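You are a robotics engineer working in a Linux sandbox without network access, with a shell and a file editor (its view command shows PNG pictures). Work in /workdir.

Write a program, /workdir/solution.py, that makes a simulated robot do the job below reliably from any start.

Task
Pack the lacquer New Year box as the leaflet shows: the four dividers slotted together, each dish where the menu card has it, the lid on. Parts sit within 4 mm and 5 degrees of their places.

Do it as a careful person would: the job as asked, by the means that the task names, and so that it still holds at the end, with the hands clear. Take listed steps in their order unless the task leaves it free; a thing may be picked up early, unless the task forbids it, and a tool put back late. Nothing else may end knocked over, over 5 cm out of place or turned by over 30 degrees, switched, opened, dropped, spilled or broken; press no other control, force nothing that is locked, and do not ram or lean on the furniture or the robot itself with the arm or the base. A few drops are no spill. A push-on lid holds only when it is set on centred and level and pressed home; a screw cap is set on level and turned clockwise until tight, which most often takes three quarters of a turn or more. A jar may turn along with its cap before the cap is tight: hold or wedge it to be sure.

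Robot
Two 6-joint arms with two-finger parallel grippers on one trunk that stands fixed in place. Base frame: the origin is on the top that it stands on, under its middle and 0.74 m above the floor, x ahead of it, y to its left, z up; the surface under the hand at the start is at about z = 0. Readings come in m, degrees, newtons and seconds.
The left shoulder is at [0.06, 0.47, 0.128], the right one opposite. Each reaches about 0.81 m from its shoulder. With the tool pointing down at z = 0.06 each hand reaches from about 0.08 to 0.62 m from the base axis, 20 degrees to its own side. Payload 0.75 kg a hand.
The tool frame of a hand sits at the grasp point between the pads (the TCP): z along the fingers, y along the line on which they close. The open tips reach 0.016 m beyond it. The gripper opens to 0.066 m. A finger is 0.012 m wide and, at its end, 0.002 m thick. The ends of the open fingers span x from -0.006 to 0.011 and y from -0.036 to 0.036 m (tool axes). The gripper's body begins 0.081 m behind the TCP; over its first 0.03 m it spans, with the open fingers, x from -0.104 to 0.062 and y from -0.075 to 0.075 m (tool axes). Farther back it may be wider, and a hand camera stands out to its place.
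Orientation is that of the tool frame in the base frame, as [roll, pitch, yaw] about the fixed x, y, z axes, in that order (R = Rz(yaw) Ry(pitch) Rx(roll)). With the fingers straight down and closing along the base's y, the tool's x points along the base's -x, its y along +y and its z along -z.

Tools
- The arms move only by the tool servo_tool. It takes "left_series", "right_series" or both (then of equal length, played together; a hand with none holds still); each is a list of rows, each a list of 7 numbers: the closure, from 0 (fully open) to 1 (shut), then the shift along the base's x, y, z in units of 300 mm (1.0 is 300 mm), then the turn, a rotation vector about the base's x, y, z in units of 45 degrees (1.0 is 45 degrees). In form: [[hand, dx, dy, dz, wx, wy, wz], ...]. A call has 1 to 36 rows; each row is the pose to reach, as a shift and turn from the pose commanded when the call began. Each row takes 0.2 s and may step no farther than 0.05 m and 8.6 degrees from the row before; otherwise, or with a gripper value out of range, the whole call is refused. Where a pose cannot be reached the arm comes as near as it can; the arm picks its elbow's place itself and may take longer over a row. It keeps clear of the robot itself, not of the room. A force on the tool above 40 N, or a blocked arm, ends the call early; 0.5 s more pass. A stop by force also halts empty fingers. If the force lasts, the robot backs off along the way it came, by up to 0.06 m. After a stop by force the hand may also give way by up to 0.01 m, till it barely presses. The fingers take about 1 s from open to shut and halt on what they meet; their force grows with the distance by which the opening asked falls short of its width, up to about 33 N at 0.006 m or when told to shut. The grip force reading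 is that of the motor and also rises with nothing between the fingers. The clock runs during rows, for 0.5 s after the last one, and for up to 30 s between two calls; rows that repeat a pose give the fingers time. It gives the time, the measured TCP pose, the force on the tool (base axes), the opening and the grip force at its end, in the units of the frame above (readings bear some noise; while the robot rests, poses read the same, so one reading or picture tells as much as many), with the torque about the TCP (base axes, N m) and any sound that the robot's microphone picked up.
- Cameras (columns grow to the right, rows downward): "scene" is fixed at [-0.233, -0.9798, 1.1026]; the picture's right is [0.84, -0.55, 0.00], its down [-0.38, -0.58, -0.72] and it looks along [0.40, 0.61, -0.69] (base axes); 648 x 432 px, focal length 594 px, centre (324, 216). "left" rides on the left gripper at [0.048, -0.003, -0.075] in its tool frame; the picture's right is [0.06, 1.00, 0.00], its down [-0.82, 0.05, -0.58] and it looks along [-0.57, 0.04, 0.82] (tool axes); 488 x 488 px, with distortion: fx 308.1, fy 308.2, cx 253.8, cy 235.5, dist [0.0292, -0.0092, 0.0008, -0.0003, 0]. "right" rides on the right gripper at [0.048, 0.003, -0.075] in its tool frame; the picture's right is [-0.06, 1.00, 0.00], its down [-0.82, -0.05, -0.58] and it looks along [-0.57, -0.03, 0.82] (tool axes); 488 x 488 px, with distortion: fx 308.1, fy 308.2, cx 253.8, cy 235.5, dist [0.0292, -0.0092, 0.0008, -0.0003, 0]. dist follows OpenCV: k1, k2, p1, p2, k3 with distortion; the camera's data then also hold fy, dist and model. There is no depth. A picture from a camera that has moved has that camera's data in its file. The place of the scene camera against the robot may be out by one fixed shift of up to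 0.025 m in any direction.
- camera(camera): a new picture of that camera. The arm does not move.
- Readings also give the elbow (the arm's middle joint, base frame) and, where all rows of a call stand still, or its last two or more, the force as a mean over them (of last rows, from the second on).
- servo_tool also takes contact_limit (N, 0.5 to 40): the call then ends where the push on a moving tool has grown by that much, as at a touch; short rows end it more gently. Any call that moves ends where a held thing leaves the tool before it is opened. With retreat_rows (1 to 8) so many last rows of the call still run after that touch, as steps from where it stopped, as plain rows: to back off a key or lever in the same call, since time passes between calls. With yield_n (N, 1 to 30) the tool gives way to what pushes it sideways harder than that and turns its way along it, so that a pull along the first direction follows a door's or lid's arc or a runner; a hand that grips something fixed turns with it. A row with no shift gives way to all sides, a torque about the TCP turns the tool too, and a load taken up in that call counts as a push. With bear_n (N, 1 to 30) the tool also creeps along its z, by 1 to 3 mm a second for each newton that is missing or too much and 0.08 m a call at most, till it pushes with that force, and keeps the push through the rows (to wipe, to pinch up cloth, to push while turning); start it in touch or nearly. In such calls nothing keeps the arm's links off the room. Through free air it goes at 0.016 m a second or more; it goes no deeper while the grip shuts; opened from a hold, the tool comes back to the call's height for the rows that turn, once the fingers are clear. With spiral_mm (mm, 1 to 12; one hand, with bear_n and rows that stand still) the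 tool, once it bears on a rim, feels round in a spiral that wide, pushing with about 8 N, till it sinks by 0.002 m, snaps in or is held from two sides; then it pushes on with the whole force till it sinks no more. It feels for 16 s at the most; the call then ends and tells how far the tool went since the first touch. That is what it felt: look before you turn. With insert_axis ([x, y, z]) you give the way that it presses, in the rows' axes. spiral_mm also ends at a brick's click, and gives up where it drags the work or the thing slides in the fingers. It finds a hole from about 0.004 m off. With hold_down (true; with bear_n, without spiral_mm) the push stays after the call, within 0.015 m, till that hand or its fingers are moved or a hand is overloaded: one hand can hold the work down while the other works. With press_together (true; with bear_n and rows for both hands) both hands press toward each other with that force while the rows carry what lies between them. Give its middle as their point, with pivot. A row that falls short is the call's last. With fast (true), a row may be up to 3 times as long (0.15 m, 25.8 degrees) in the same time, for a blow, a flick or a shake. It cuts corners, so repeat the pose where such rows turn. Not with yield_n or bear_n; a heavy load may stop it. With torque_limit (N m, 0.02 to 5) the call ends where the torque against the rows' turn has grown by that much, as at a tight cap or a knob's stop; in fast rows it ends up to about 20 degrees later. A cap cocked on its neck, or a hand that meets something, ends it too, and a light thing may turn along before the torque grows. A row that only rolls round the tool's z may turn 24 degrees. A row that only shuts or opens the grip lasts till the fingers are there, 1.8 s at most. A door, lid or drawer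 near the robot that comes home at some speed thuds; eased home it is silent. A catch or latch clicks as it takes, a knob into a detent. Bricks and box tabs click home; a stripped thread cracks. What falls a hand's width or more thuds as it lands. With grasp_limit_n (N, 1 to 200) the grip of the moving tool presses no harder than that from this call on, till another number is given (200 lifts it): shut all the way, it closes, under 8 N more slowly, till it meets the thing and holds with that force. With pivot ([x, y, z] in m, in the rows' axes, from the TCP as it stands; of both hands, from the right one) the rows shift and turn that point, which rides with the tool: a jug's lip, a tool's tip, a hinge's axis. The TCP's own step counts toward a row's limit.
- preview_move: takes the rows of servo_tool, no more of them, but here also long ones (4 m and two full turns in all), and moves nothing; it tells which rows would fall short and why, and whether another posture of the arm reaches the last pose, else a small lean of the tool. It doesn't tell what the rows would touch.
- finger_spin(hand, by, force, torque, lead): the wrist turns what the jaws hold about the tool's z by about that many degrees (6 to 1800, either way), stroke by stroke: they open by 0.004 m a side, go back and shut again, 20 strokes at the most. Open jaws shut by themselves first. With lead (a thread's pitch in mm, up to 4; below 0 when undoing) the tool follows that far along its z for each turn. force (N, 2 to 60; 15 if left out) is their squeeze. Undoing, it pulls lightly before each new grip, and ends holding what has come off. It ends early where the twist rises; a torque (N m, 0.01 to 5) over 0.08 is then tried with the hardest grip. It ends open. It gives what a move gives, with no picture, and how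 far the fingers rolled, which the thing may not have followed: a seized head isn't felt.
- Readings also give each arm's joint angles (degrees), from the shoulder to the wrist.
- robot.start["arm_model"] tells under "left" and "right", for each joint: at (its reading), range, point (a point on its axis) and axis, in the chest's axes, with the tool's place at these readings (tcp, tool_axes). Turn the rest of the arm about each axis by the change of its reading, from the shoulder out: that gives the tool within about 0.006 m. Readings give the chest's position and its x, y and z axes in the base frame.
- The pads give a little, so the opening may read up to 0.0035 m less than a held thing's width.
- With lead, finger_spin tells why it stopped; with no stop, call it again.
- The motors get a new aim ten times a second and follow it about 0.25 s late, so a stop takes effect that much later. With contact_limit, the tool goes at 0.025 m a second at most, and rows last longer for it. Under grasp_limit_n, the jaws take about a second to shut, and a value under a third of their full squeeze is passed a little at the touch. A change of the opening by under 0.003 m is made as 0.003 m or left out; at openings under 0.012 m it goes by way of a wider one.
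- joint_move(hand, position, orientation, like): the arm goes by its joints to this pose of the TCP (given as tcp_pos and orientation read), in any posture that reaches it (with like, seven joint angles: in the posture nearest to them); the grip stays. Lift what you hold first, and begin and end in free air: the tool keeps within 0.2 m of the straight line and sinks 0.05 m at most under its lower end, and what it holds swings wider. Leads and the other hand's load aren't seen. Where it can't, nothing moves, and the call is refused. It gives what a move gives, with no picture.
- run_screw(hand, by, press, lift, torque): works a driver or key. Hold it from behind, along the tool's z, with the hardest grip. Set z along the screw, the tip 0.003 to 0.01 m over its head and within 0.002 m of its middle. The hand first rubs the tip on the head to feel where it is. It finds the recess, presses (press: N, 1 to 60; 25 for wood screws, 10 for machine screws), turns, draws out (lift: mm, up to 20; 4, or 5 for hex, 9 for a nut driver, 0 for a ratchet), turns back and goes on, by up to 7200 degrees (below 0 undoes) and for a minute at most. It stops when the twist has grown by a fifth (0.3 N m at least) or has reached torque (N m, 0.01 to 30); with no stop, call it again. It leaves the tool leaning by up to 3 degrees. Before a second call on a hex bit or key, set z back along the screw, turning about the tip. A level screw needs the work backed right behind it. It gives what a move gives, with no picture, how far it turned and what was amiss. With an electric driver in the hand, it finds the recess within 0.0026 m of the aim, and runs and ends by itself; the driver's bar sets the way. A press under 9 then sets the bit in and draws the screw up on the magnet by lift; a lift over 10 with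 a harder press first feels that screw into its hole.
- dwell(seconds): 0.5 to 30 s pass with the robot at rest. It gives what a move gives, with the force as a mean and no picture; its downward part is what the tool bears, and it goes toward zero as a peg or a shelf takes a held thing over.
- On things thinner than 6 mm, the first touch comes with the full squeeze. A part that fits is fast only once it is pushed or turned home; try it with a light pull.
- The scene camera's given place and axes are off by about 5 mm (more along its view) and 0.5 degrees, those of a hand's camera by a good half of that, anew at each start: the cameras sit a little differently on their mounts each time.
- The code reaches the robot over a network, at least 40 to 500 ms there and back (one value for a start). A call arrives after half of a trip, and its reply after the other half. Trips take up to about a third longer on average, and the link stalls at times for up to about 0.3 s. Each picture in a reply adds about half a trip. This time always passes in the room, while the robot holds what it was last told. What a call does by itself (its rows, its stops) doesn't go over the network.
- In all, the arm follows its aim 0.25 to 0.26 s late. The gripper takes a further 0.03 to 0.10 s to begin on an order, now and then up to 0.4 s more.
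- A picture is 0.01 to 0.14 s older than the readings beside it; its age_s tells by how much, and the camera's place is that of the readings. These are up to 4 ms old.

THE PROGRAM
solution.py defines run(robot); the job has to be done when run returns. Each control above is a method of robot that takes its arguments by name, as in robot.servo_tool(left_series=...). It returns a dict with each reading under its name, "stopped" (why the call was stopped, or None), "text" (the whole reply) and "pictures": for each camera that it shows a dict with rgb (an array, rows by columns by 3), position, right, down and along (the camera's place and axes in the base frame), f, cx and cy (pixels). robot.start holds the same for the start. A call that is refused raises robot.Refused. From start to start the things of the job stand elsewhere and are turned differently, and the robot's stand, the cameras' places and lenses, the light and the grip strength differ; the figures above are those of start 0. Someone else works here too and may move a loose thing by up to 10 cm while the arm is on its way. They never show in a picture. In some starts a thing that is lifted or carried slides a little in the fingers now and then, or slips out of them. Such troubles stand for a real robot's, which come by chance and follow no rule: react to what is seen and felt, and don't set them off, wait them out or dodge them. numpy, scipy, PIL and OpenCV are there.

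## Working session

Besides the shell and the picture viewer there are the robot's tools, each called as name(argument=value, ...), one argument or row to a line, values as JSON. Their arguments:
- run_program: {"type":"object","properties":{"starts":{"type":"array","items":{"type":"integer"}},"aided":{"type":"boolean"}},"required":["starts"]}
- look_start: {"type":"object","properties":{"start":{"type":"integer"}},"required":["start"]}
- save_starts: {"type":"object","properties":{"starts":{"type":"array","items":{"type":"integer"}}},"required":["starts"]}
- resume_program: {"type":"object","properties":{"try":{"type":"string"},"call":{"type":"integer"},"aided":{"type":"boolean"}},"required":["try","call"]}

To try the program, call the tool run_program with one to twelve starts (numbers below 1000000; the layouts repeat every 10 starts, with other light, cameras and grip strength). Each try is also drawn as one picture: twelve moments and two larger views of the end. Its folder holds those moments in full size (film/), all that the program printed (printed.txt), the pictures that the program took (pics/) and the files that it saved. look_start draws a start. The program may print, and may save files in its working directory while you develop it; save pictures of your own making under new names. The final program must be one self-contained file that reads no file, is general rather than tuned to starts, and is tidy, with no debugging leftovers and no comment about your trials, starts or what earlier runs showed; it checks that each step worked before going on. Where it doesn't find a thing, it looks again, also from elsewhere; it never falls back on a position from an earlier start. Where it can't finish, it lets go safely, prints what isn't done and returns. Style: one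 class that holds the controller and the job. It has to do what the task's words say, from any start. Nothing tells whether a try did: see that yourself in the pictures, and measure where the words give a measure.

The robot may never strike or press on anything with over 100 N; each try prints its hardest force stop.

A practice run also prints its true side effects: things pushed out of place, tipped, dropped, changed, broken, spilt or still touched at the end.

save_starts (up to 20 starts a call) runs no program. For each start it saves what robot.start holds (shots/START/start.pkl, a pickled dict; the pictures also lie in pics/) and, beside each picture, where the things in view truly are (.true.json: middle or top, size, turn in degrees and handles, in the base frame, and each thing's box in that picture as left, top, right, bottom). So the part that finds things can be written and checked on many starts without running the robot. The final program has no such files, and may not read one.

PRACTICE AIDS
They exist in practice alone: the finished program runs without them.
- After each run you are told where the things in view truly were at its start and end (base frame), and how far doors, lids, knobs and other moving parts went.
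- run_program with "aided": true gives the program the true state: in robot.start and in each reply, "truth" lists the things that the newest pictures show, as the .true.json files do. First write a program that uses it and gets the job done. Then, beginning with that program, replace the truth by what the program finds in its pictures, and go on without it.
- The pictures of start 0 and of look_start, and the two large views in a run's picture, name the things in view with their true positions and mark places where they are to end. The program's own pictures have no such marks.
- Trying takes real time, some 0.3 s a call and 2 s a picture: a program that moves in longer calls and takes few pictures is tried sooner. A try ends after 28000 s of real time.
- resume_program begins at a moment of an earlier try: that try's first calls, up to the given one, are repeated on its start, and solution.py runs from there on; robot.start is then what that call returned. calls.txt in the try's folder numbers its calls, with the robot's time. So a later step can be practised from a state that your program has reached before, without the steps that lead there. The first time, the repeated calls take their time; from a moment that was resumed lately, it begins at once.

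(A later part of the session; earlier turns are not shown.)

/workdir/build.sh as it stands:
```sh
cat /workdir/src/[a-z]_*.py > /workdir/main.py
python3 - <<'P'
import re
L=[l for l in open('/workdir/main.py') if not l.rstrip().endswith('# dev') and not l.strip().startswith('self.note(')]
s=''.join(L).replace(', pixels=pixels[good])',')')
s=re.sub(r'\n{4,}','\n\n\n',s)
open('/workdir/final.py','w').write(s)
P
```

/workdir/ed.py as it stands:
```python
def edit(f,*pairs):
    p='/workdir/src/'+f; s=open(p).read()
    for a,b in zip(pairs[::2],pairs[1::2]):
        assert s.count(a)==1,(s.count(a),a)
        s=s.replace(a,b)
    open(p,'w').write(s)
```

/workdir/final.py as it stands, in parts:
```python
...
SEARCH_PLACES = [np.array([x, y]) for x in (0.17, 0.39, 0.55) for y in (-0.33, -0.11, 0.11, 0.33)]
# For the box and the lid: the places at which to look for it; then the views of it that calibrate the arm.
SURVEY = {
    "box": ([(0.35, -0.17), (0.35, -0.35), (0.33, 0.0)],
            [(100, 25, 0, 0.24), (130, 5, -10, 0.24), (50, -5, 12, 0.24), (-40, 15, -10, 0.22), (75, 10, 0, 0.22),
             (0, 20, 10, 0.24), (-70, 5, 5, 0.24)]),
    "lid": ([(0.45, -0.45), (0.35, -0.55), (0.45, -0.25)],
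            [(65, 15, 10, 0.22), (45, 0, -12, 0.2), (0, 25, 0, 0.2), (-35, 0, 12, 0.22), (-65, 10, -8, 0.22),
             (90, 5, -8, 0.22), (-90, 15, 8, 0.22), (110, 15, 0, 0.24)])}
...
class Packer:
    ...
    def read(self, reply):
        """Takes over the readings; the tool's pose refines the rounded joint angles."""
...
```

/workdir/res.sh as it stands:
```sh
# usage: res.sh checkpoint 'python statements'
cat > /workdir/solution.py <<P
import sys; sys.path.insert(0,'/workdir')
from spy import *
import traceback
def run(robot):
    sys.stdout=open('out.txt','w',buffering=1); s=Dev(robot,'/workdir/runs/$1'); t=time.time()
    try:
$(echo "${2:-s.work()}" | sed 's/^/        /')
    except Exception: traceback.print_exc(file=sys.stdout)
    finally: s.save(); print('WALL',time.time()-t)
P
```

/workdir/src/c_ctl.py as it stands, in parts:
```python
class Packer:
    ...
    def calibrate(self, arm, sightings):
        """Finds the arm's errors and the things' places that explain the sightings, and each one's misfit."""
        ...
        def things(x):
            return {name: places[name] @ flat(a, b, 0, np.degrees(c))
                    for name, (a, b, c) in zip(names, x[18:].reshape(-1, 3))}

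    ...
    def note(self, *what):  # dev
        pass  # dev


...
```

```bash
cd /workdir; d=$(ls -dt runs/*_start226 | head -1); echo $d; grep "TROUBLE\|Stopped\|MOVED\|Trace\|Error\|MARK\|lid on box\|track lid\|WALL\|TRUE.*dish\|seated" $d/out.txt | cut -c1-150 | head -70; cp final_v1.py solution.py
```

```text
runs/040_start226
85 seated 38 0.475 0.4971 0.141
MARK 3 fit divider 1 85 t=136
138 seated 37 0.4625 -0.2821 0.1654
MARK 4 fit divider 2 138 t=200
194 seated 30 0.75 0.6865 1.4694
MARK 5 fit divider 3 194 t=268
242 seated 25 0.625 -0.7992 1.1595
MARK 6 fit divider 4 242 t=329
MARK 7 fill cell 3 of the menu card 311 t=435
MARK 8 fill cell 2 of the menu card 418 t=544
MARK 9 fill cell 1 of the menu card 488 t=611
MARK 10 fill cell 6 of the menu card 539 t=660
MARK 11 fill cell 5 of the menu card 612 t=742
MARK 12 fill cell 4 of the menu card 694 t=818
MARK 13 fill cell 9 of the menu card 777 t=905
MARK 14 fill cell 8 of the menu card 859 t=991
MARK 15 fill cell 7 of the menu card 1003 t=1122
MARK 16 check the dishes 1007 t=1130
   TRUE bean dish [-67.29  67.36  25.  ] 94 tilt 0 [0.006, 0.043]
   TRUE chestnut dish [-66.75   0.45  25.  ] 68 tilt 0 [0.006, 0.043]
   TRUE pea dish [-67.36 -67.29  25.  ] 123 tilt 0 [0.006, 0.043]
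   TRUE fish cake dish [ 0.45 66.75 25.  ] 90 tilt 0 [0.006, 0.043]
   TRUE prawn dish [ 0.  0. 25.] 40 tilt 0 [0.006, 0.043]
   TRUE omelette dish [ -0.45 -66.75  25.  ] 107 tilt 0 [0.006, 0.043]
   TRUE kelp dish [68.5  68.12 25.  ] -147 tilt 0 [0.006, 0.043]
   TRUE lotus root dish [66.75 -0.45 25.  ] 172 tilt 0 [0.006, 0.043]
   TRUE roe dish [ 68.44 -66.52  25.  ] -134 tilt 0 [0.006, 0.043]
1011 track lid 77 0.7857 [-0.16  0.07  0.34]
1014 track lid 29 0.8529 [ 0.3  -0.28 -1.01]
1057 lid on box 0.4416 78 0.8966 [ 0.09 -0.4   0.49 -0.99 -0.36 -1.06]
MARK 17 put the lid on 1057 t=1188
WALL 1015.1795942783356
```

```bash
cd /workdir; grep -H "slipped\|left the tool" runs/*/out.txt | cut -c1-220 | head -40; grep -H "MOVED" runs/*/out.txt | cut -c1-150 | head; sed -n '/MARK 14/,/MARK 15/p' runs/040_start226/out.txt | grep -v "settle\|approach" | cut -c1-140; sed -n '/^66[3-9] /,/^675/p' runs/037_start223/out.txt | cut -c1-200
```

```text
runs/018_start34/out.txt:NOTE 274 stopped in row 3 (right hand): the held thing left the tool; the commanded pose is now the measured one ['stopped in row 3 (right hand): the held thing left the tool; the commanded pose 
runs/020_start43/out.txt:NOTE 362 ['stopped in row 5 (left hand): the held thing left the tool; the commanded pose is now the measured one']
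runs/020_start43/out.txt:362 TROUBLE a part slipped out of the left hand
runs/021_start50/out.txt:NOTE 392 ['stopped in row 7 (right hand): the held thing left the tool; the commanded pose is now the measured one']
runs/021_start50/out.txt:392 TROUBLE a part slipped out of the right hand
runs/021_start52/out.txt:NOTE 471 ['stopped in row 5 (left hand): the held thing left the tool; the commanded pose is now the measured one']
runs/021_start52/out.txt:471 TROUBLE a part slipped out of the left hand
runs/021_start52/out.txt:NOTE 756 ['stopped in row 5 (left hand): the held thing left the tool; the commanded pose is now the measured one']
runs/021_start52/out.txt:756 TROUBLE a part slipped out of the left hand
runs/021_start52/out.txt:NOTE 1025 ['stopped in row 7 (right hand): the held thing left the tool; the commanded pose is now the measured one']
runs/021_start52/out.txt:1025 TROUBLE a part slipped out of the right hand
runs/021_start54/out.txt:NOTE 531 ['stopped in row 5 (right hand): the held thing left the tool; the commanded pose is now the measured one']
runs/021_start54/out.txt:531 TROUBLE a part slipped out of the right hand
runs/022_start54/out.txt:NOTE 532 ['stopped in row 5 (right hand): the held thing left the tool; the commanded pose is now the measured one']
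runs/022_start54/out.txt:    raise Trouble("a part slipped out of the %s hand" % arm.name)
runs/022_start54/out.txt:main.Trouble: a part slipped out of the right hand
runs/023_start62/out.txt:NOTE 484 ['stopped in row 3 (right hand): the held thing left the tool; the commanded pose is now the measured one']
runs/023_start62/out.txt:TROUBLE a part slipped out of the right hand
runs/023_start66/out.txt:NOTE 259 ['stopped in row 3 (right hand): the held thing left the tool; the commanded pose is now the measured one']
runs/023_start66/out.txt:259 TROUBLE a part slipped out of the right hand
runs/025_start66/out.txt:NOTE 258 ['stopped in row 4 (right hand): the held thing left the tool; the commanded pose is now the measured one']
runs/025_start66/out.txt:FAILED roe a part slipped out of the right hand
runs/028_start71/out.txt:NOTE 312 ['stopped in row 5 (right hand): the held thing left the tool; the commanded pose is now the measured one']
runs/028_start71/out.txt:312 TROUBLE a part slipped out of the right hand
runs/028_start71/out.txt:NOTE 962 ['stopped in row 5 (right hand): the held thing left the tool; the commanded pose is now the measured one']
runs/028_start71/out.txt:962 TROUBLE a part slipped out of the right hand
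runs/028_start71/out.txt:NOTE 1319 ['stopped in row 9 (right hand): the held thing left the tool; the commanded pose is now the measured one']
runs/028_start71/out.txt:1319 TROUBLE a part slipped out of the right hand
runs/029_start80/out.txt:NOTE 356 ['stopped in row 3 (right hand): the held thing left the tool; the commanded pose is now the measured one']
runs/029_start80/out.txt:356 TROUBLE a part slipped out of the right hand
runs/029_start80/out.txt:NOTE 1519 ['stopped in row 4 (left hand): the held thing left the tool; the commanded pose is now the measured one']
runs/029_start80/out.txt:1519 TROUBLE a part slipped out of the left hand
MARK 14 fill cell 8 of the menu card 859 t=991
890 plan bean right [0.35 0.03] [ 0.25 -0.11] -25 (54, 8.2) (144, 3.2)
894 see bean 0.781 0.6234 0.6234 [ 1.77 -0.17]
897 see bean 0.7798 0.6541 0.6541 [-0.24 -0.13]
899 see bean 0.7061 0.615 0.615 [-0.55 -0.2 ]
900 width 0.0454
916 lower -0.003 [ 0.02 -0.25 -2.95 -4.64 -1.31  0.63]
922 see bean 0.7017 2.4209 2.4209 [-2.22  2.79]
926 track box 118 0.7564 [-0.18  0.01  0.97]
926 see bean
929 plan bean right [ 0.24 -0.11] [0.25 0.04] -35 (144, 1.7) (69, 13.9)
933 see bean 0.763 2.1035 2.1035 [-0.06 -0.42]
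937 see bean 0.7226 1.1908 1.1908 [ 0.72 -0.72]
939 see bean 0.6492 2.4501 2.4501 [-1.95  1.93]
940 width 0.0453
954 lower -0.003 [ 0.04 -1.31 -3.14 -9.76  3.51 -2.06]
960 see bean 0.6671 0.7018 0.7018 [-1.26 -2.25]
969 plan bean right [0.25 0.04] [ 0.25 -0.11] -25 (69, 13.6) (144, 3.2)
974 see bean 0.8201 0.8197 0.8197 [-0.04 -0.04]
976 see bean 0.8 0.8166 0.8166 [-0.03 -0.02]
978 see bean 0.7448 0.8463 0.8463 [-0.49 -0.04]
979 width 0.0451
993 lower -0.003 [-0.86 -0.31 -2.72 -6.78 -2.03  5.68]
999 see bean 0.7311 2.1188 2.1188 [-1.09  1.95]
1003 track box 115 0.7278 [-0.06  0.14 -0.96]
1003 see bean
MARK 15 fill cell 7 of the menu card 1003 t=1122
663 plan prawn right [ 0.28 -0.  ] [ 0.33 -0.16] 0 (72, 12.7) (57, 4.0)
667 see prawn 0.9289 2.1321 2.1321 [1.99 0.17]
671 settle 3 [ 2.36  3.22  5.08 11.06 -4.77 -1.93]
671 TROUBLE the right hand did not get to its place
675 plan prawn right [0.28 0.  ] [ 0.33 -0.16] 0 (72, 14.0) (57, 4.0)
```

```bash
cd /workdir; grep "MARK 101\|TRUTH" runs/029_start88/out.txt runs/029_start81/out.txt | head; sh res.sh 029_start88/ck_101.pkl 's.attempt(s.pack_dish,2); import exp_rec; exp_rec.tell(s,s.menu[2])'
```

```text
runs/029_start88/out.txt:  TRUTH roe [ 399.08 -287.28   49.  ] box [ 27.71 -32.76  49.  ] tilt 0 listed True
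runs/029_start88/out.txt:MARK 101 dropped 294 t=419
runs/029_start88/out.txt:  TRUTH roe [ 399.08 -287.28   49.  ] box [ 27.71 -32.76  49.  ] tilt 0 listed True
runs/029_start81/out.txt:  TRUTH roe [239.59 111.02  23.  ] box [-187.71  210.77   23.  ] tilt 72 listed True
runs/029_start81/out.txt:MARK 101 dropped 259 t=408
runs/029_start81/out.txt:  TRUTH roe [239.59 111.02  23.  ] box [-187.71  210.77   23.  ] tilt 72 listed True
```

resume_program(
  try="029_start88",
  call=294,
  aided=true,
)

```text
start 88: the program ran to its end; ended at 650 s after 124 calls; force stops 0; side effects: none; picture: runs/041_start88/film.png
truly, at the start (base frame, m): lacquer box middle [0.38, -0.263, 0.026], turned -102.0 degrees; gold divider middle [0.194, -0.506, 0.017], turned -110.0 degrees; black divider middle [0.251, -0.526, 0.017], turned -110.0 degrees; gold divider middle [0.223, -0.516, 0.017], turned -110.0 degrees; black divider middle [0.279, -0.536, 0.017], turned -110.0 degrees; bean dish middle [0.359, -0.053, 0.019], turned -82.0 degrees; chestnut dish middle [0.152, 0.095, 0.019], turned -75.0 degrees; pea dish middle [0.438, 0.021, 0.019], turned -22.0 degrees; fish cake dish middle [0.172, -0.097, 0.019], turned 16.0 degrees; prawn dish middle [0.43, 0.143, 0.019], turned 87.0 degrees; omelette dish middle [0.269, 0.061, 0.019], turned 114.0 degrees; kelp dish middle [0.444, -0.069, 0.019], turned 170.0 degrees; lotus root dish middle [0.325, 0.154, 0.019], turned -173.0 degrees; roe dish middle [0.347, 0.036, 0.019], turned -129.0 degrees; lacquer lid middle [0.452, -0.51, 0.018], turned -90.0 degrees; leaflet middle [0.625, -0.163, 0.133], turned -92.0 degrees
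truly, at the end (base frame, m): lacquer box middle [0.38, -0.263, 0.026], turned -102.0 degrees; gold divider middle [0.413, -0.27, 0.018], turned 78.0 degrees; black divider middle [0.387, -0.23, 0.018], turned 168.0 degrees; gold divider middle [0.347, -0.257, 0.018], turned -102.0 degrees; black divider middle [0.373, -0.297, 0.018], turned 168.0 degrees; bean dish middle [0.359, -0.053, 0.019], turned -82.0 degrees; chestnut dish middle [0.152, 0.095, 0.019], turned -75.0 degrees; pea dish middle [0.438, 0.021, 0.019], turned -22.0 degrees; fish cake dish middle [0.172, -0.097, 0.019], turned 16.0 degrees; prawn dish middle [0.43, 0.143, 0.019], turned 87.0 degrees; omelette dish middle [0.269, 0.061, 0.019], turned 114.0 degrees; kelp dish middle [0.444, -0.069, 0.019], turned 170.0 degrees; lotus root dish middle [0.325, 0.154, 0.019], turned -173.0 degrees; roe dish middle [0.432, -0.343, 0.025], turned 55.0 degrees; lacquer lid middle [0.452, -0.51, 0.018], turned -90.0 degrees; spinner nut middle [0.237, 0.35, 0.013], turned -90.0 degrees
```

```bash
cd /workdir; d=$(ls -dt runs/*_start88 | head -1); echo $d; grep -v "settle\|approach\| see " $d/out.txt | cut -c1-170 | head -40; sh res.sh 029_start81/ck_101.pkl 's.attempt(s.pack_dish,2); import exp_rec; exp_rec.tell(s,s.menu[2])'
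```

```text
runs/041_start88
328 likely roe [ 0.41 -0.3 ] 0.6624 [ 0.4  -0.29  0.05]
336 examine roe 4 0.7592 0.7692 [ 399.88 -286.73   47.5 ] [-0.04 -0.02  1.  ]
337 tipped grip right 0.044 0.064 15 0.008 0 0.004 [-0.05 -0.   -1.  ]
338 upright goal 0 0 tilt 0.0 [ 0.25 -0.02]
348 width 0.045
359 lower -0.004 [-0.91 -2.98 -3.49 -8.22  4.8   0.72]
381 plan roe right [ 0.25 -0.02] [ 0.43 -0.33] -25 (65, 13.6) (-55, 3.2)
393 width 0.0452
407 lower -0.003 [ 0.14  0.3  -2.16  3.18  3.    1.21]
417 track box 125 0.7911 [-0.26  0.01  0.27]
  TRUTH roe [ 431.09 -329.54   25.  ] box [ 66.69 -68.97  25.  ] tilt 0 listed True
WALL 197.3646719455719
```

resume_program(
  try="029_start81",
  call=259,
  aided=true,
)

```text
start 81: the program ran to its end; ended at 642 s after 122 calls; force stops 0; side effects: none; picture: runs/042_start81/film.png
truly, at the start (base frame, m): lacquer box middle [0.357, -0.151, 0.026], turned -108.0 degrees; gold divider middle [0.203, -0.424, 0.017], turned -102.0 degrees; black divider middle [0.262, -0.437, 0.017], turned -102.0 degrees; gold divider middle [0.233, -0.43, 0.017], turned -102.0 degrees; black divider middle [0.291, -0.443, 0.017], turned -102.0 degrees; bean dish middle [0.34, 0.022, 0.019], turned -88.0 degrees; chestnut dish middle [0.215, 0.229, 0.019], turned -71.0 degrees; pea dish middle [0.467, 0.127, 0.019], turned 6.0 degrees; fish cake dish middle [0.156, -0.027, 0.019], turned 37.0 degrees; prawn dish middle [0.447, 0.241, 0.019], turned 54.0 degrees; omelette dish middle [0.248, 0.032, 0.019], turned 76.0 degrees; kelp dish middle [0.435, 0.05, 0.019], turned 158.0 degrees; lotus root dish middle [0.362, 0.242, 0.019], turned 165.0 degrees; roe dish middle [0.247, 0.137, 0.019], turned -111.0 degrees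; lacquer lid middle [0.457, -0.421, 0.018], turned -93.0 degrees; leaflet middle [0.617, 0.009, 0.133], turned -93.0 degrees
truly, at the end (base frame, m): lacquer box middle [0.357, -0.151, 0.026], turned -108.0 degrees; gold divider middle [0.39, -0.161, 0.018], turned 72.0 degrees; black divider middle [0.368, -0.118, 0.018], turned 162.0 degrees; gold divider middle [0.325, -0.14, 0.018], turned -107.0 degrees; black divider middle [0.348, -0.183, 0.018], turned 162.0 degrees; bean dish middle [0.34, 0.022, 0.019], turned -88.0 degrees; chestnut dish middle [0.215, 0.229, 0.019], turned -71.0 degrees; pea dish middle [0.467, 0.127, 0.019], turned 6.0 degrees; fish cake dish middle [0.156, -0.027, 0.019], turned 37.0 degrees; prawn dish middle [0.447, 0.241, 0.019], turned 54.0 degrees; omelette dish middle [0.248, 0.032, 0.019], turned 76.0 degrees; kelp dish middle [0.435, 0.05, 0.019], turned 158.0 degrees; lotus root dish middle [0.362, 0.242, 0.019], turned 165.0 degrees; roe dish middle [0.402, -0.236, 0.025], turned -116.0 degrees; lacquer lid middle [0.457, -0.421, 0.018], turned -93.0 degrees; spinner nut middle [0.237, 0.45, 0.013], turned -90.0 degrees
```

```bash
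cd /workdir; d=$(ls -dt runs/*_start81 | head -1); echo $d; grep -v "settle\|approach\| see " $d/out.txt | cut -c1-170 | head -40; cp final_v1.py solution.py
```

```text
runs/042_start81
291 likely roe [0.24 0.11] 0.6248 [0.24 0.11 0.02]
299 examine roe 4 0.5649 0.6347 [239.1  110.51  24.  ] [-0.61  0.73  0.31]
300 tipped grip left 0.044 0.064 15 0.008 0 0.004 [ 0.21  0.   -0.98]
301 upright goal -45 -30 tilt 15.0 [0.16 0.07]
310 width 0.0449
321 lower -0.004 [-0.83  1.8  -3.7   7.87 -0.21 -6.37]
347 plan roe right [0.16 0.08] [ 0.4  -0.23] -25 (73, 13.6) (-62, 3.2)
356 width 0.0452
370 lower -0.003 [ 0.17 -1.01 -2.82 -0.79  7.23 -4.45]
380 track box 111 0.7255 [-0.02  0.19  0.01]
  TRUTH roe [ 404.84 -228.94   25.  ] box [ 68.22 -67.63  25.  ] tilt 0 listed True
WALL 193.31380152702332
```

```bash
cd /workdir; sh build.sh; awk 'length>120{print FILENAME": "FNR}' final.py; grep -n "note\|# dev\|print(\|open(\|truth\|skip\|mark(" final.py; python3 - <<'P'
import ast,re
src=open('final.py').read(); T=ast.parse(src)
for f in ast.walk(T):
    if isinstance(f,ast.FunctionDef):
        st={n.id for n in ast.walk(f) if isinstance(n,ast.Name) and isinstance(n.ctx,ast.Store)}|{a.arg for a in f.args.args}
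        ld={n.id for n in ast.walk(f) if isinstance(n,ast.Name) and isinstance(n.ctx,ast.Load)}
        u=st-ld-{'_','self'}
        if u: print('unused in',f.name,u)
        if len(re.findall(r'\b%s\b'%f.name,src))<2: print('never called',f.name)
for n in T.body:
    if isinstance(n,ast.Assign):
        for t in ast.walk(n):
            if isinstance(t,ast.Name) and isinstance(t.ctx,ast.Store) and t.id.isupper() and len(re.findall(r'\b%s\b'%t.id,src))<2: print('const',t.id)
P
grep -n -B3 -A8 "^def run" final.py; wc -l final.py; sed -n '/def survey_right/,/def survey_menu/p;/def put_lid/,/^def run/p' final.py
```

```text
725:            print("Stopped: %s. Not done: %s." % (trouble, ", ".join(step[0] for step in steps)))
1399:        """Looks at a dish from close by. If it stands properly its place is noted; else gives its pose, or None."""
unused in lid_edges {'eye', 'span'}
unused in divider_outline {'span'}
never called run
unused in model {'eye', 'span'}
never called __init__
unused in survey_dishes {'misfits'}
1530-            raise Trouble("the lid does not sit on the box")
1531-
1532-
1533:def run(robot):
1534-    Packer(robot).work()
1534 final.py
    def survey_right(self):
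        """Finds the box and the lid, and calibrates the right arm on them."""
        arm, sightings, things = self.right, [], {}
        self.make_way(arm)
        for (thing, (searches, angles)), enough in zip(SURVEY.items(), (5, 6)):
            pending, good = [(place, (yaw, 12, 0, 0.3)) for yaw in (0, 65, -45) for place in searches], 0
            while pending and good < enough:
                place, angle = pending.pop(0)
                view = self.inspect(arm, things[thing][:2, 3] if place is None else place, angle)
                found = view and self.find_square(view, thing, things.get(thing))
                if found:
                    if thing not in things:
                        pending = [(None, angle) for angle in angles]
                    sightings.append((thing, found))
                    things, misfits = self.calibrate(arm, sightings)
                    good = sum(name == thing and misfit < 10 for (name, _), misfit in zip(sightings, misfits))
                    arm.calibrated = len(sightings) >= 4
            if good < 3:
                raise Trouble("the %s could not be measured" % thing)
        self.box, self.lid = things["box"], things["lid"]

    def survey_menu(self):
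    def put_lid(self):
        """Takes the lid by its knob, from the table or from where it lies askew on the box, and seats it."""
        arm = self.right
        self.make_way(arm)
        lid = self.lid_on_box() if self.covered else None
        if lid is None:
            self.locate("box")
            self.locate("lid")
            views = (self.look_from(arm, flat(z=height) @ knob_pinch(self.lid)) for height in (0.07, 0.11))
            if not any(self.track(view, "lid", 15) for view in views):
                raise Trouble("the lid is not where it was")
            lid = self.lid
        grip = knob_pinch(lid)
        self.travel(arm, self.above(arm, grip, grip[2, 3] + 0.05))
        self.fingers(arm, 0.05)
        self.settle(arm, flat(z=0.025) @ grip, 0.0015)
        self.settle(arm, grip, 0.001, 0.015)
        self.hold(arm, level(lid, lid[2, 3]), KNOB_GRIP)
        goal = self.box @ flat(z=LID_SEAT) @ inverse(arm.held)
        self.move(arm, self.above(arm, grip, goal[2, 3] + 0.035), 0.02)
        self.covered, shift = True, goal[:3, 3] - grip[:3, 3]
        self.move(arm, flat(min(shift[0], 0), 0.1 * shift[1], shift[2] + 0.035) @ grip, 0.02)
        self.move(arm, flat(z=0.035) @ goal, 0.025)
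        self.approach(arm, goal, 0.031, 0.019, 0.001, 0.1)
        self.press_home(arm, goal, 0.015, 0)
        self.release(arm)
        lid = self.lid_on_box()
        if lid is None or apply(lid, OUTWARD * BOX_HALF)[:, 2].max() > LID_SEAT + 0.003:
            raise Trouble("the lid does not sit on the box")


def run(robot):
```

```bash
cd /workdir; cat > /tmp/e6.py <<'P'
from ed import edit
edit('c_ctl.py','''                things, misfits = self.calibrate(arm, sightings)
                places = {key: things[key] for key in places}
                self.note("left", misfits.round(1))
''','''                things = self.calibrate(arm, sightings)[0]
                places = {key: things[key] for key in places}
''',
"        for (thing, (searches, angles)), enough in zip(SURVEY.items(), (5, 6)):","        for thing, (searches, enough, angles) in SURVEY.items():")
edit('a_geom.py',"# For the box and the lid: the places at which to look for it; then the views of it that calibrate the arm.",
"# For the box and the lid: where to look first, how many sightings calibrate the arm, and the views for them.",
"(0.33, 0.0)],\n","(0.33, 0.0)], 5,\n","(0.45, -0.25)],\n","(0.45, -0.25)], 6,\n")
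P
PYTHONPATH=/workdir python3 /tmp/e6.py; sh build.sh; python3 -c "import final; print(final.SURVEY)"; cp final.py solution.py; cp final.py final_v2.py; cp -r src src_043
```

```text
{'box': ([(0.35, -0.17), (0.35, -0.35), (0.33, 0.0)], 5, [(100, 25, 0, 0.24), (130, 5, -10, 0.24), (50, -5, 12, 0.24), (-40, 15, -10, 0.22), (75, 10, 0, 0.22), (0, 20, 10, 0.24), (-70, 5, 5, 0.24)]), 'lid': ([(0.45, -0.45), (0.35, -0.55), (0.45, -0.25)], 6, [(65, 15, 10, 0.22), (45, 0, -12, 0.2), (0, 25, 0, 0.2), (-35, 0, 12, 0.22), (-65, 10, -8, 0.22), (90, 5, -8, 0.22), (-90, 15, 8, 0.22), (110, 15, 0, 0.24)])}
```

run_program(
  starts=[100,101,102,103,104,105,106,107,108,109],
  aided=false,
)

```text
start 100: the program ran to its end; ended at 1230 s after 920 calls; force stops 0; side effects: none; picture: runs/043_start100/film.png
truly, at the start (base frame, m): lacquer box middle [0.39, -0.14, 0.026], turned -83.0 degrees; gold divider middle [0.118, -0.308, 0.017], turned -63.0 degrees; black divider middle [0.172, -0.281, 0.017], turned -63.0 degrees; gold divider middle [0.145, -0.294, 0.017], turned -63.0 degrees; black divider middle [0.199, -0.267, 0.017], turned -63.0 degrees; bean dish middle [0.351, 0.03, 0.019], turned -87.0 degrees; chestnut dish middle [0.242, 0.242, 0.019], turned -28.0 degrees; pea dish middle [0.482, 0.114, 0.019], turned -2.0 degrees; fish cake dish middle [0.21, -0.08, 0.019], turned -3.0 degrees; prawn dish middle [0.453, 0.201, 0.019], turned 78.0 degrees; omelette dish middle [0.158, 0.117, 0.019], turned 112.0 degrees; kelp dish middle [0.43, 0.028, 0.019], turned 140.0 degrees; lotus root dish middle [0.369, 0.208, 0.019], turned -171.0 degrees; roe dish middle [0.239, 0.039, 0.019], turned -161.0 degrees; lacquer lid middle [0.454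, -0.435, 0.018], turned -81.0 degrees; divider rack middle [0.158, -0.287, 0.008], turned -63.0 degrees
truly, at the end (base frame, m): lacquer box middle [0.39, -0.14, 0.026], turned -83.0 degrees; gold divider middle [0.424, -0.135, 0.018], turned -83.0 degrees; black divider middle [0.386, -0.106, 0.018], turned -172.0 degrees; gold divider middle [0.357, -0.144, 0.018], turned -83.0 degrees; black divider middle [0.395, -0.173, 0.018], turned -173.0 degrees; bean dish middle [0.313, -0.081, 0.025], turned -11.0 degrees; chestnut dish middle [0.324, -0.147, 0.025], turned 32.0 degrees; pea dish middle [0.332, -0.216, 0.025], turned 56.0 degrees; fish cake dish middle [0.382, -0.072, 0.025], turned -20.0 degrees; prawn dish middle [0.391, -0.139, 0.025], turned 63.0 degrees; omelette dish middle [0.4, -0.207, 0.025], turned -7.0 degrees; lotus root dish middle [0.457, -0.129, 0.025], turned 144.0 degrees; roe dish middle [0.468, -0.199, 0.025], turned 94.0 degrees; lacquer lid middle [0.391, -0.14, 0.064], turned -83.0 degrees; spinner nut middle [0.237, 0.45, 0.013], turned -90.0 degrees; oil cup middle [0.307, 0.49, 0.015], turned -90.0 degrees

start 101: the program ran to its end; ended at 1209 s after 1024 calls; force stops 0; side effects: none; picture: runs/043_start101/film.png
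truly, at the start (base frame, m): lacquer box middle [0.357, -0.151, 0.026], turned -108.0 degrees; gold divider middle [0.203, -0.424, 0.017], turned -102.0 degrees; black divider middle [0.262, -0.437, 0.017], turned -102.0 degrees; gold divider middle [0.233, -0.43, 0.017], turned -102.0 degrees; black divider middle [0.291, -0.443, 0.017], turned -102.0 degrees; bean dish middle [0.34, 0.022, 0.019], turned -88.0 degrees; chestnut dish middle [0.215, 0.229, 0.019], turned -71.0 degrees; pea dish middle [0.467, 0.127, 0.019], turned 6.0 degrees; fish cake dish middle [0.156, -0.027, 0.019], turned 37.0 degrees; prawn dish middle [0.447, 0.241, 0.019], turned 54.0 degrees; omelette dish middle [0.248, 0.032, 0.019], turned 76.0 degrees; kelp dish middle [0.435, 0.05, 0.019], turned 158.0 degrees; lotus root dish middle [0.362, 0.242, 0.019], turned 165.0 degrees; roe dish middle [0.247, 0.137, 0.019], turned -111.0 degrees; lacquer lid middle [0.457, -0.42, 0.018], turned -93.0 degrees; leaflet middle [0.617, 0.009, 0.133], turned -93.0 degrees
truly, at the end (base frame, m): lacquer box middle [0.357, -0.151, 0.026], turned -108.0 degrees; gold divider middle [0.39, -0.162, 0.018], turned 72.0 degrees; black divider middle [0.368, -0.119, 0.018], turned 162.0 degrees; gold divider middle [0.325, -0.141, 0.018], turned -108.0 degrees; black divider middle [0.347, -0.184, 0.018], turned 162.0 degrees; bean dish middle [0.312, -0.066, 0.025], turned -29.0 degrees; chestnut dish middle [0.292, -0.131, 0.025], turned -27.0 degrees; pea dish middle [0.274, -0.196, 0.025], turned 52.0 degrees; fish cake dish middle [0.378, -0.086, 0.025], turned -7.0 degrees; prawn dish middle [0.359, -0.151, 0.025], turned -51.0 degrees; omelette dish middle [0.337, -0.216, 0.025], turned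 -44.0 degrees; kelp dish middle [0.443, -0.107, 0.025], turned 97.0 degrees; lotus root dish middle [0.422, -0.171, 0.025], turned 75.0 degrees; roe dish middle [0.403, -0.237, 0.025], turned 99.0 degrees; lacquer lid middle [0.356, -0.152, 0.064], turned -108.0 degrees; divider rack middle [0.251, -0.434, 0.008], turned -102.0 degrees

start 102: the program ran to its end; ended at 1219 s after 917 calls; force stops 0; side effects: none; picture: runs/043_start102/film.png
truly, at the start (base frame, m): lacquer box middle [0.387, -0.134, 0.026], turned -78.0 degrees; gold divider middle [0.188, -0.426, 0.017], turned -95.0 degrees; black divider middle [0.248, -0.431, 0.017], turned -95.0 degrees; gold divider middle [0.218, -0.429, 0.017], turned -95.0 degrees; black divider middle [0.278, -0.434, 0.017], turned -95.0 degrees; bean dish middle [0.34, 0.034, 0.019], turned -101.0 degrees; chestnut dish middle [0.25, 0.229, 0.019], turned -88.0 degrees; pea dish middle [0.448, 0.12, 0.019], turned -26.0 degrees; fish cake dish middle [0.213, 0.04, 0.019], turned 4.0 degrees; prawn dish middle [0.423, 0.214, 0.019], turned 81.0 degrees; omelette dish middle [0.18, 0.113, 0.019], turned 77.0 degrees; kelp dish middle [0.48, 0.041, 0.019], turned 141.0 degrees; lotus root dish middle [0.341, 0.214, 0.019], turned -146.0 degrees; roe dish middle [0.318, 0.118, 0.019], turned -142.0 degrees; lacquer lid middle [0.445, -0.441, 0.018], turned -89.0 degrees; leaflet middle [0.641, -0.054, 0.133], turned -91.0 degrees
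truly, at the end (base frame, m): lacquer box middle [0.388, -0.134, 0.026], turned -77.0 degrees; gold divider middle [0.421, -0.126, 0.018], turned -77.0 degrees; black divider middle [0.381, -0.101, 0.018], turned -167.0 degrees; gold divider middle [0.355, -0.141, 0.018], turned -77.0 degrees; black divider middle [0.396, -0.167, 0.018], turned -167.0 degrees; bean dish middle [0.307, -0.083, 0.025], turned -10.0 degrees; chestnut dish middle [0.323, -0.149, 0.025], turned -27.0 degrees; pea dish middle [0.337, -0.215, 0.025], turned -85.0 degrees; fish cake dish middle [0.375, -0.067, 0.025], turned -11.0 degrees; prawn dish middle [0.389, -0.134, 0.025], turned 53.0 degrees; omelette dish middle [0.404, -0.201, 0.025], turned -26.0 degrees; kelp dish middle [0.44, -0.053, 0.025], turned 96.0 degrees; lotus root dish middle [0.454, -0.118, 0.025], turned 169.0 degrees; roe dish middle [0.47, -0.185, 0.025], turned 83.0 degrees; lacquer lid middle [0.388, -0.134, 0.064], turned -77.0 degrees; divider rack middle [0.232, -0.43, 0.008], turned -95.0 degrees

start 103: the program ran to its end; ended at 1280 s after 1032 calls; force stops 0; side effects: none; picture: runs/043_start103/film.png
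truly, at the start (base frame, m): lacquer box middle [0.329, -0.163, 0.026], turned -80.0 degrees; gold divider middle [0.194, -0.443, 0.017], turned -81.0 degrees; black divider middle [0.253, -0.434, 0.017], turned -81.0 degrees; gold divider middle [0.224, -0.438, 0.017], turned -81.0 degrees; black divider middle [0.283, -0.429, 0.017], turned -81.0 degrees; bean dish middle [0.354, 0.047, 0.019], turned -74.0 degrees; chestnut dish middle [0.173, 0.148, 0.019], turned -31.0 degrees; pea dish middle [0.436, 0.117, 0.019], turned -5.0 degrees; fish cake dish middle [0.204, 0.007, 0.019], turned 65.0 degrees; prawn dish middle [0.421, 0.193, 0.019], turned 81.0 degrees; omelette dish middle [0.272, 0.084, 0.019], turned 93.0 degrees; kelp dish middle [0.433, 0.02, 0.019], turned 155.0 degrees; lotus root dish middle [0.256, 0.156, 0.019], turned -158.0 degrees; roe dish middle [0.347, 0.125, 0.019], turned -130.0 degrees; lacquer lid middle [0.45, -0.441, 0.018], turned -98.0 degrees; leaflet middle [0.603, 0.038, 0.133], turned -82.0 degrees
truly, at the end (base frame, m): lacquer box middle [0.333, -0.162, 0.026], turned -79.0 degrees; gold divider middle [0.367, -0.154, 0.018], turned 101.0 degrees; black divider middle [0.327, -0.128, 0.018], turned -169.0 degrees; gold divider middle [0.3, -0.168, 0.018], turned -79.0 degrees; black divider middle [0.34, -0.194, 0.018], turned -169.0 degrees; bean dish middle [0.252, -0.109, 0.025], turned 16.0 degrees; pea dish middle [0.28, -0.243, 0.025], turned 159.0 degrees; fish cake dish middle [0.32, -0.096, 0.025], turned 49.0 degrees; prawn dish middle [0.333, -0.162, 0.025], turned 36.0 degrees; omelette dish middle [0.347, -0.227, 0.025], turned -12.0 degrees; kelp dish middle [0.386, -0.082, 0.025], turned 155.0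 degrees; lotus root dish middle [0.399, -0.15, 0.025], turned -159.0 degrees; roe dish middle [0.412, -0.215, 0.025], turned 95.0 degrees; lacquer lid middle [0.333, -0.162, 0.064], turned -79.0 degrees; divider rack middle [0.239, -0.436, 0.008], turned -82.0 degrees; spinner nut middle [0.237, 0.45, 0.013], turned -90.0 degrees

start 104: the program ran to its end; ended at 1203 s after 966 calls; force stops 0; side effects: none; picture: runs/043_start104/film.png
truly, at the start (base frame, m): lacquer box middle [0.32, -0.134, 0.026], turned -93.0 degrees; gold divider middle [0.194, -0.446, 0.017], turned -81.0 degrees; black divider middle [0.253, -0.437, 0.017], turned -81.0 degrees; gold divider middle [0.224, -0.442, 0.017], turned -81.0 degrees; black divider middle [0.283, -0.433, 0.017], turned -81.0 degrees; bean dish middle [0.347, 0.032, 0.019], turned -96.0 degrees; chestnut dish middle [0.145, 0.208, 0.019], turned -67.0 degrees; pea dish middle [0.433, 0.118, 0.019], turned -4.0 degrees; fish cake dish middle [0.142, -0.018, 0.019], turned -2.0 degrees; prawn dish middle [0.527, 0.218, 0.019], turned 99.0 degrees; omelette dish middle [0.166, 0.084, 0.019], turned 139.0 degrees; kelp dish middle [0.43, 0.037, 0.019], turned 141.0 degrees; lotus root dish middle [0.256, 0.178, 0.019], turned -166.0 degrees; roe dish middle [0.334, 0.109, 0.019], turned -133.0 degrees; lacquer lid middle [0.46, -0.457, 0.018], turned -88.0 degrees; leaflet middle [0.622, -0.048, 0.133], turned -84.0 degrees
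truly, at the end (base frame, m): lacquer box middle [0.321, -0.132, 0.026], turned -93.0 degrees; gold divider middle [0.355, -0.133, 0.018], turned 87.0 degrees; black divider middle [0.323, -0.097, 0.018], turned 177.0 degrees; gold divider middle [0.287, -0.129, 0.018], turned -93.0 degrees; black divider middle [0.32, -0.165, 0.018], turned 177.0 degrees; bean dish middle [0.257, -0.059, 0.025], turned -36.0 degrees; chestnut dish middle [0.254, -0.128, 0.025], turned -7.0 degrees; pea dish middle [0.251, -0.194, 0.025], turned -139.0 degrees; fish cake dish middle [0.326, -0.064, 0.025], turned -32.0 degrees; prawn dish middle [0.32, -0.131, 0.025], turned 68.0 degrees; omelette dish middle [0.318, -0.197, 0.025], turned 19.0 degrees; kelp dish middle [0.393, -0.067, 0.025], turned 35.0 degrees; lotus root dish middle [0.388, -0.134, 0.025], turned 164.0 degrees; roe dish middle [0.385, -0.204, 0.025], turned 93.0 degrees; lacquer lid middle [0.32, -0.132, 0.064], turned -93.0 degrees; divider rack middle [0.238, -0.439, 0.008], turned -82.0 degrees

start 105: the program ran to its end; ended at 1571 s after 1026 calls; force stops 0; side effects: none; picture: runs/043_start105/film.png
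truly, at the start (base frame, m): lacquer box middle [0.343, -0.124, 0.026], turned -84.0 degrees; gold divider middle [0.177, -0.374, 0.017], turned -87.0 degrees; black divider middle [0.236, -0.371, 0.017], turned -87.0 degrees; gold divider middle [0.206, -0.372, 0.017], turned -87.0 degrees; black divider middle [0.266, -0.369, 0.017], turned -87.0 degrees; bean dish middle [0.34, 0.043, 0.019], turned -62.0 degrees; chestnut dish middle [0.231, 0.231, 0.019], turned -54.0 degrees; pea dish middle [0.443, 0.139, 0.019], turned -5.0 degrees; fish cake dish middle [0.154, -0.052, 0.019], turned -3.0 degrees; prawn dish middle [0.473, 0.235, 0.019], turned 101.0 degrees; omelette dish middle [0.21, 0.049, 0.019], turned 90.0 degrees; kelp dish middle [0.425, 0.054, 0.019], turned 165.0 degrees; lotus root dish middle [0.26, 0.127, 0.019], turned 157.0 degrees; roe dish middle [0.36, 0.142, 0.019], turned -155.0 degrees; lacquer lid middle [0.451, -0.441, 0.018], turned -80.0 degrees; leaflet middle [0.612, -0.029, 0.133], turned -83.0 degrees
truly, at the end (base frame, m): lacquer box middle [0.344, -0.124, 0.026], turned -84.0 degrees; gold divider middle [0.378, -0.12, 0.018], turned -84.0 degrees; black divider middle [0.34, -0.09, 0.018], turned -174.0 degrees; gold divider middle [0.31, -0.128, 0.018], turned -84.0 degrees; black divider middle [0.348, -0.157, 0.018], turned -173.0 degrees; bean dish middle [0.269, -0.064, 0.025], turned -4.0 degrees; chestnut dish middle [0.277, -0.131, 0.025], turned 6.0 degrees; pea dish middle [0.285, -0.199, 0.025], turned -26.0 degrees; fish cake dish middle [0.337, -0.056, 0.025], turned -32.0 degrees; prawn dish middle [0.344, -0.124, 0.025], turned 102.0 degrees; omelette dish middle [0.353, -0.191, 0.025], turned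 -30.0 degrees; kelp dish middle [0.405, -0.048, 0.025], turned 122.0 degrees; lotus root dish middle [0.411, -0.116, 0.025], turned 142.0 degrees; roe dish middle [0.42, -0.183, 0.025], turned 69.0 degrees; lacquer lid middle [0.345, -0.123, 0.064], turned -84.0 degrees; divider rack middle [0.219, -0.372, 0.008], turned -86.0 degrees

start 106: the program ran to its end; ended at 1264 s after 897 calls; force stops 0; side effects: none; picture: runs/043_start106/film.png
truly, at the start (base frame, m): lacquer box middle [0.324, -0.166, 0.026], turned -81.0 degrees; gold divider middle [0.21, -0.421, 0.017], turned -88.0 degrees; black divider middle [0.27, -0.42, 0.017], turned -88.0 degrees; gold divider middle [0.24, -0.421, 0.017], turned -88.0 degrees; black divider middle [0.3, -0.419, 0.017], turned -88.0 degrees; bean dish middle [0.354, 0.03, 0.019], turned -77.0 degrees; chestnut dish middle [0.207, 0.219, 0.019], turned -88.0 degrees; pea dish middle [0.432, 0.141, 0.019], turned -3.0 degrees; fish cake dish middle [0.23, 0.019, 0.019], turned 24.0 degrees; prawn dish middle [0.432, 0.217, 0.019], turned 64.0 degrees; omelette dish middle [0.144, 0.049, 0.019], turned 146.0 degrees; kelp dish middle [0.426, 0.016, 0.019], turned 162.0 degrees; lotus root dish middle [0.309, 0.229, 0.019], turned 153.0 degrees; roe dish middle [0.279, 0.111, 0.019], turned -110.0 degrees; lacquer lid middle [0.461, -0.451, 0.018], turned -93.0 degrees; leaflet middle [0.597, 0.01, 0.133], turned -86.0 degrees
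truly, at the end (base frame, m): lacquer box middle [0.324, -0.166, 0.026], turned -81.0 degrees; black divider middle [0.319, -0.132, 0.018], turned -171.0 degrees; gold divider middle [0.291, -0.171, 0.018], turned -81.0 degrees; bean dish middle [0.245, -0.11, 0.025], turned 13.0 degrees; chestnut dish middle [0.256, -0.175, 0.025], turned -13.0 degrees; fish cake dish middle [0.315, -0.098, 0.025], turned 10.0 degrees; lacquer lid middle [0.324, -0.166, 0.064], turned -81.0 degrees; divider rack middle [0.256, -0.42, 0.008], turned -89.0 degrees; spinner nut middle [0.237, 0.45, 0.013], turned -90.0 degrees; oil cup middle [0.307, 0.49, 0.015], turned -90.0 degrees; shaft collar middle [0.237, 0.53, 0.006], turned -90.0 degrees; fan propeller middle [0.439, 0.465, 0.016], turned -90.0 degrees; menu card middle [0.663, -0.405, 0.107], turned -90.0 degrees; fan frame middle [0.357, 0.7, 0.045], turned -90.0 degrees; square wooden lid middle [0.287, -0.77, 0.021], turned -90.0 degrees

start 107: the program ran to its end; ended at 1304 s after 978 calls; force stops 0; side effects: none; picture: runs/043_start107/film.png
truly, at the start (base frame, m): lacquer box middle [0.31, -0.148, 0.026], turned -76.0 degrees; gold divider middle [0.209, -0.41, 0.017], turned -109.0 degrees; black divider middle [0.266, -0.43, 0.017], turned -109.0 degrees; gold divider middle [0.238, -0.42, 0.017], turned -109.0 degrees; black divider middle [0.294, -0.439, 0.017], turned -109.0 degrees; bean dish middle [0.342, 0.023, 0.019], turned -79.0 degrees; chestnut dish middle [0.249, 0.213, 0.019], turned -73.0 degrees; pea dish middle [0.442, 0.136, 0.019], turned -21.0 degrees; fish cake dish middle [0.253, 0.029, 0.019], turned 29.0 degrees; prawn dish middle [0.421, 0.249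, 0.019], turned 58.0 degrees; omelette dish middle [0.16, 0.068, 0.019], turned 88.0 degrees; kelp dish middle [0.463, 0.041, 0.019], turned 157.0 degrees; lotus root dish middle [0.333, 0.234, 0.019], turned -148.0 degrees; roe dish middle [0.343, 0.141, 0.019], turned -152.0 degrees; lacquer lid middle [0.46, -0.415, 0.018], turned -90.0 degrees; leaflet middle [0.609, -0.008, 0.133], turned -91.0 degrees
truly, at the end (base frame, m): lacquer box middle [0.312, -0.147, 0.026], turned -75.0 degrees; gold divider middle [0.345, -0.139, 0.018], turned -75.0 degrees; black divider middle [0.303, -0.115, 0.018], turned -165.0 degrees; gold divider middle [0.279, -0.156, 0.018], turned -75.0 degrees; black divider middle [0.321, -0.18, 0.018], turned -166.0 degrees; bean dish middle [0.229, -0.099, 0.025], turned -19.0 degrees; chestnut dish middle [0.246, -0.164, 0.025], turned 3.0 degrees; pea dish middle [0.263, -0.231, 0.025], turned 160.0 degrees; fish cake dish middle [0.294, -0.081, 0.025], turned 15.0 degrees; prawn dish middle [0.312, -0.146, 0.025], turned -18.0 degrees; omelette dish middle [0.33, -0.213, 0.025], turned -17.0 degrees; kelp dish middle [0.36, -0.063, 0.025], turned 97.0 degrees; lotus root dish middle [0.377, -0.13, 0.025], turned 138.0 degrees; roe dish middle [0.395, -0.196, 0.025], turned 59.0 degrees; lacquer lid middle [0.312, -0.147, 0.064], turned -75.0 degrees; divider rack middle [0.25, -0.424, 0.008], turned -109.0 degrees

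start 108: the program ran to its end; ended at 1335 s after 1110 calls; force stops 0; side effects: none; picture: runs/043_start108/film.png
truly, at the start (base frame, m): lacquer box middle [0.38, -0.263, 0.026], turned -102.0 degrees; gold divider middle [0.194, -0.506, 0.017], turned -110.0 degrees; black divider middle [0.251, -0.526, 0.017], turned -110.0 degrees; gold divider middle [0.223, -0.516, 0.017], turned -110.0 degrees; black divider middle [0.279, -0.536, 0.017], turned -110.0 degrees; bean dish middle [0.359, -0.053, 0.019], turned -82.0 degrees; chestnut dish middle [0.152, 0.095, 0.019], turned -75.0 degrees; pea dish middle [0.438, 0.021, 0.019], turned -22.0 degrees; fish cake dish middle [0.172, -0.097, 0.019], turned 16.0 degrees; prawn dish middle [0.43, 0.143, 0.019], turned 87.0 degrees; omelette dish middle [0.269, 0.061, 0.019], turned 114.0 degrees; kelp dish middle [0.444, -0.069, 0.019], turned 170.0 degrees; lotus root dish middle [0.325, 0.154, 0.019], turned -173.0 degrees; roe dish middle [0.347, 0.036, 0.019], turned -129.0 degrees; lacquer lid middle [0.452, -0.51, 0.018], turned -90.0 degrees; divider rack middle [0.237, -0.521, 0.008], turned -110.0 degrees
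truly, at the end (base frame, m): lacquer box middle [0.381, -0.262, 0.026], turned -102.0 degrees; gold divider middle [0.415, -0.269, 0.018], turned 78.0 degrees; black divider middle [0.388, -0.229, 0.018], turned 168.0 degrees; gold divider middle [0.348, -0.254, 0.018], turned -102.0 degrees; black divider middle [0.374, -0.294, 0.018], turned 168.0 degrees; bean dish middle [0.328, -0.18, 0.025], turned -6.0 degrees; pea dish middle [0.301, -0.314, 0.025], turned 158.0 degrees; fish cake dish middle [0.396, -0.195, 0.025], turned -28.0 degrees; prawn dish middle [0.382, -0.261, 0.025], turned 26.0 degrees; omelette dish middle [0.367, -0.327, 0.025], turned -6.0 degrees; kelp dish middle [0.463, -0.209, 0.025], turned 155.0 degrees; lotus root dish middle [0.448, -0.275, 0.025], turned 142.0 degrees; roe dish middle [0.434, -0.344, 0.025], turned 95.0 degrees; lacquer lid middle [0.381, -0.262, 0.064], turned -102.0 degrees; spinner nut middle [0.237, 0.35, 0.013], turned -90.0 degrees; oil cup middle [0.307, 0.39, 0.015], turned -90.0 degrees

start 109: the program ran to its end; ended at 1493 s after 975 calls; force stops 0; side effects: none; picture: runs/043_start109/film.png
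truly, at the start (base frame, m): lacquer box middle [0.392, -0.146, 0.026], turned -103.0 degrees; gold divider middle [0.182, -0.447, 0.017], turned -91.0 degrees; black divider middle [0.242, -0.448, 0.017], turned -91.0 degrees; gold divider middle [0.212, -0.447, 0.017], turned -91.0 degrees; black divider middle [0.272, -0.448, 0.017], turned -91.0 degrees; bean dish middle [0.337, 0.029, 0.019], turned -98.0 degrees; chestnut dish middle [0.273, 0.242, 0.019], turned -75.0 degrees; pea dish middle [0.427, 0.133, 0.019], turned -10.0 degrees; fish cake dish middle [0.175, -0.057, 0.019], turned 61.0 degrees; prawn dish middle [0.427, 0.257, 0.019], turned 67.0 degrees; omelette dish middle [0.18, 0.114, 0.019], turned 111.0 degrees; kelp dish middle [0.47, 0.038, 0.019], turned 166.0 degrees; lotus root dish middle [0.348, 0.235, 0.019], turned -176.0 degrees; roe dish middle [0.292, 0.158, 0.019], turned -126.0 degrees; lacquer lid middle [0.442, -0.446, 0.018], turned -87.0 degrees; leaflet middle [0.64, -0.063, 0.133], turned -88.0 degrees
truly, at the end (base frame, m): lacquer box middle [0.392, -0.147, 0.026], turned -103.0 degrees; gold divider middle [0.425, -0.155, 0.018], turned 77.0 degrees; black divider middle [0.399, -0.114, 0.018], turned 167.0 degrees; gold divider middle [0.359, -0.139, 0.018], turned -103.0 degrees; black divider middle [0.385, -0.18, 0.018], turned 167.0 degrees; bean dish middle [0.341, -0.065, 0.025], turned -52.0 degrees; chestnut dish middle [0.325, -0.132, 0.025], turned -46.0 degrees; pea dish middle [0.311, -0.198, 0.025], turned -101.0 degrees; fish cake dish middle [0.407, -0.082, 0.025], turned 17.0 degrees; prawn dish middle [0.394, -0.147, 0.025], turned 37.0 degrees; omelette dish middle [0.377, -0.214, 0.025],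 turned -24.0 degrees; kelp dish middle [0.473, -0.097, 0.025], turned 91.0 degrees; lotus root dish middle [0.455, -0.16, 0.025], turned 110.0 degrees; roe dish middle [0.443, -0.229, 0.025], turned 84.0 degrees; lacquer lid middle [0.392, -0.147, 0.064], turned -103.0 degrees; divider rack middle [0.23, -0.447, 0.008], turned -90.0 degrees
```

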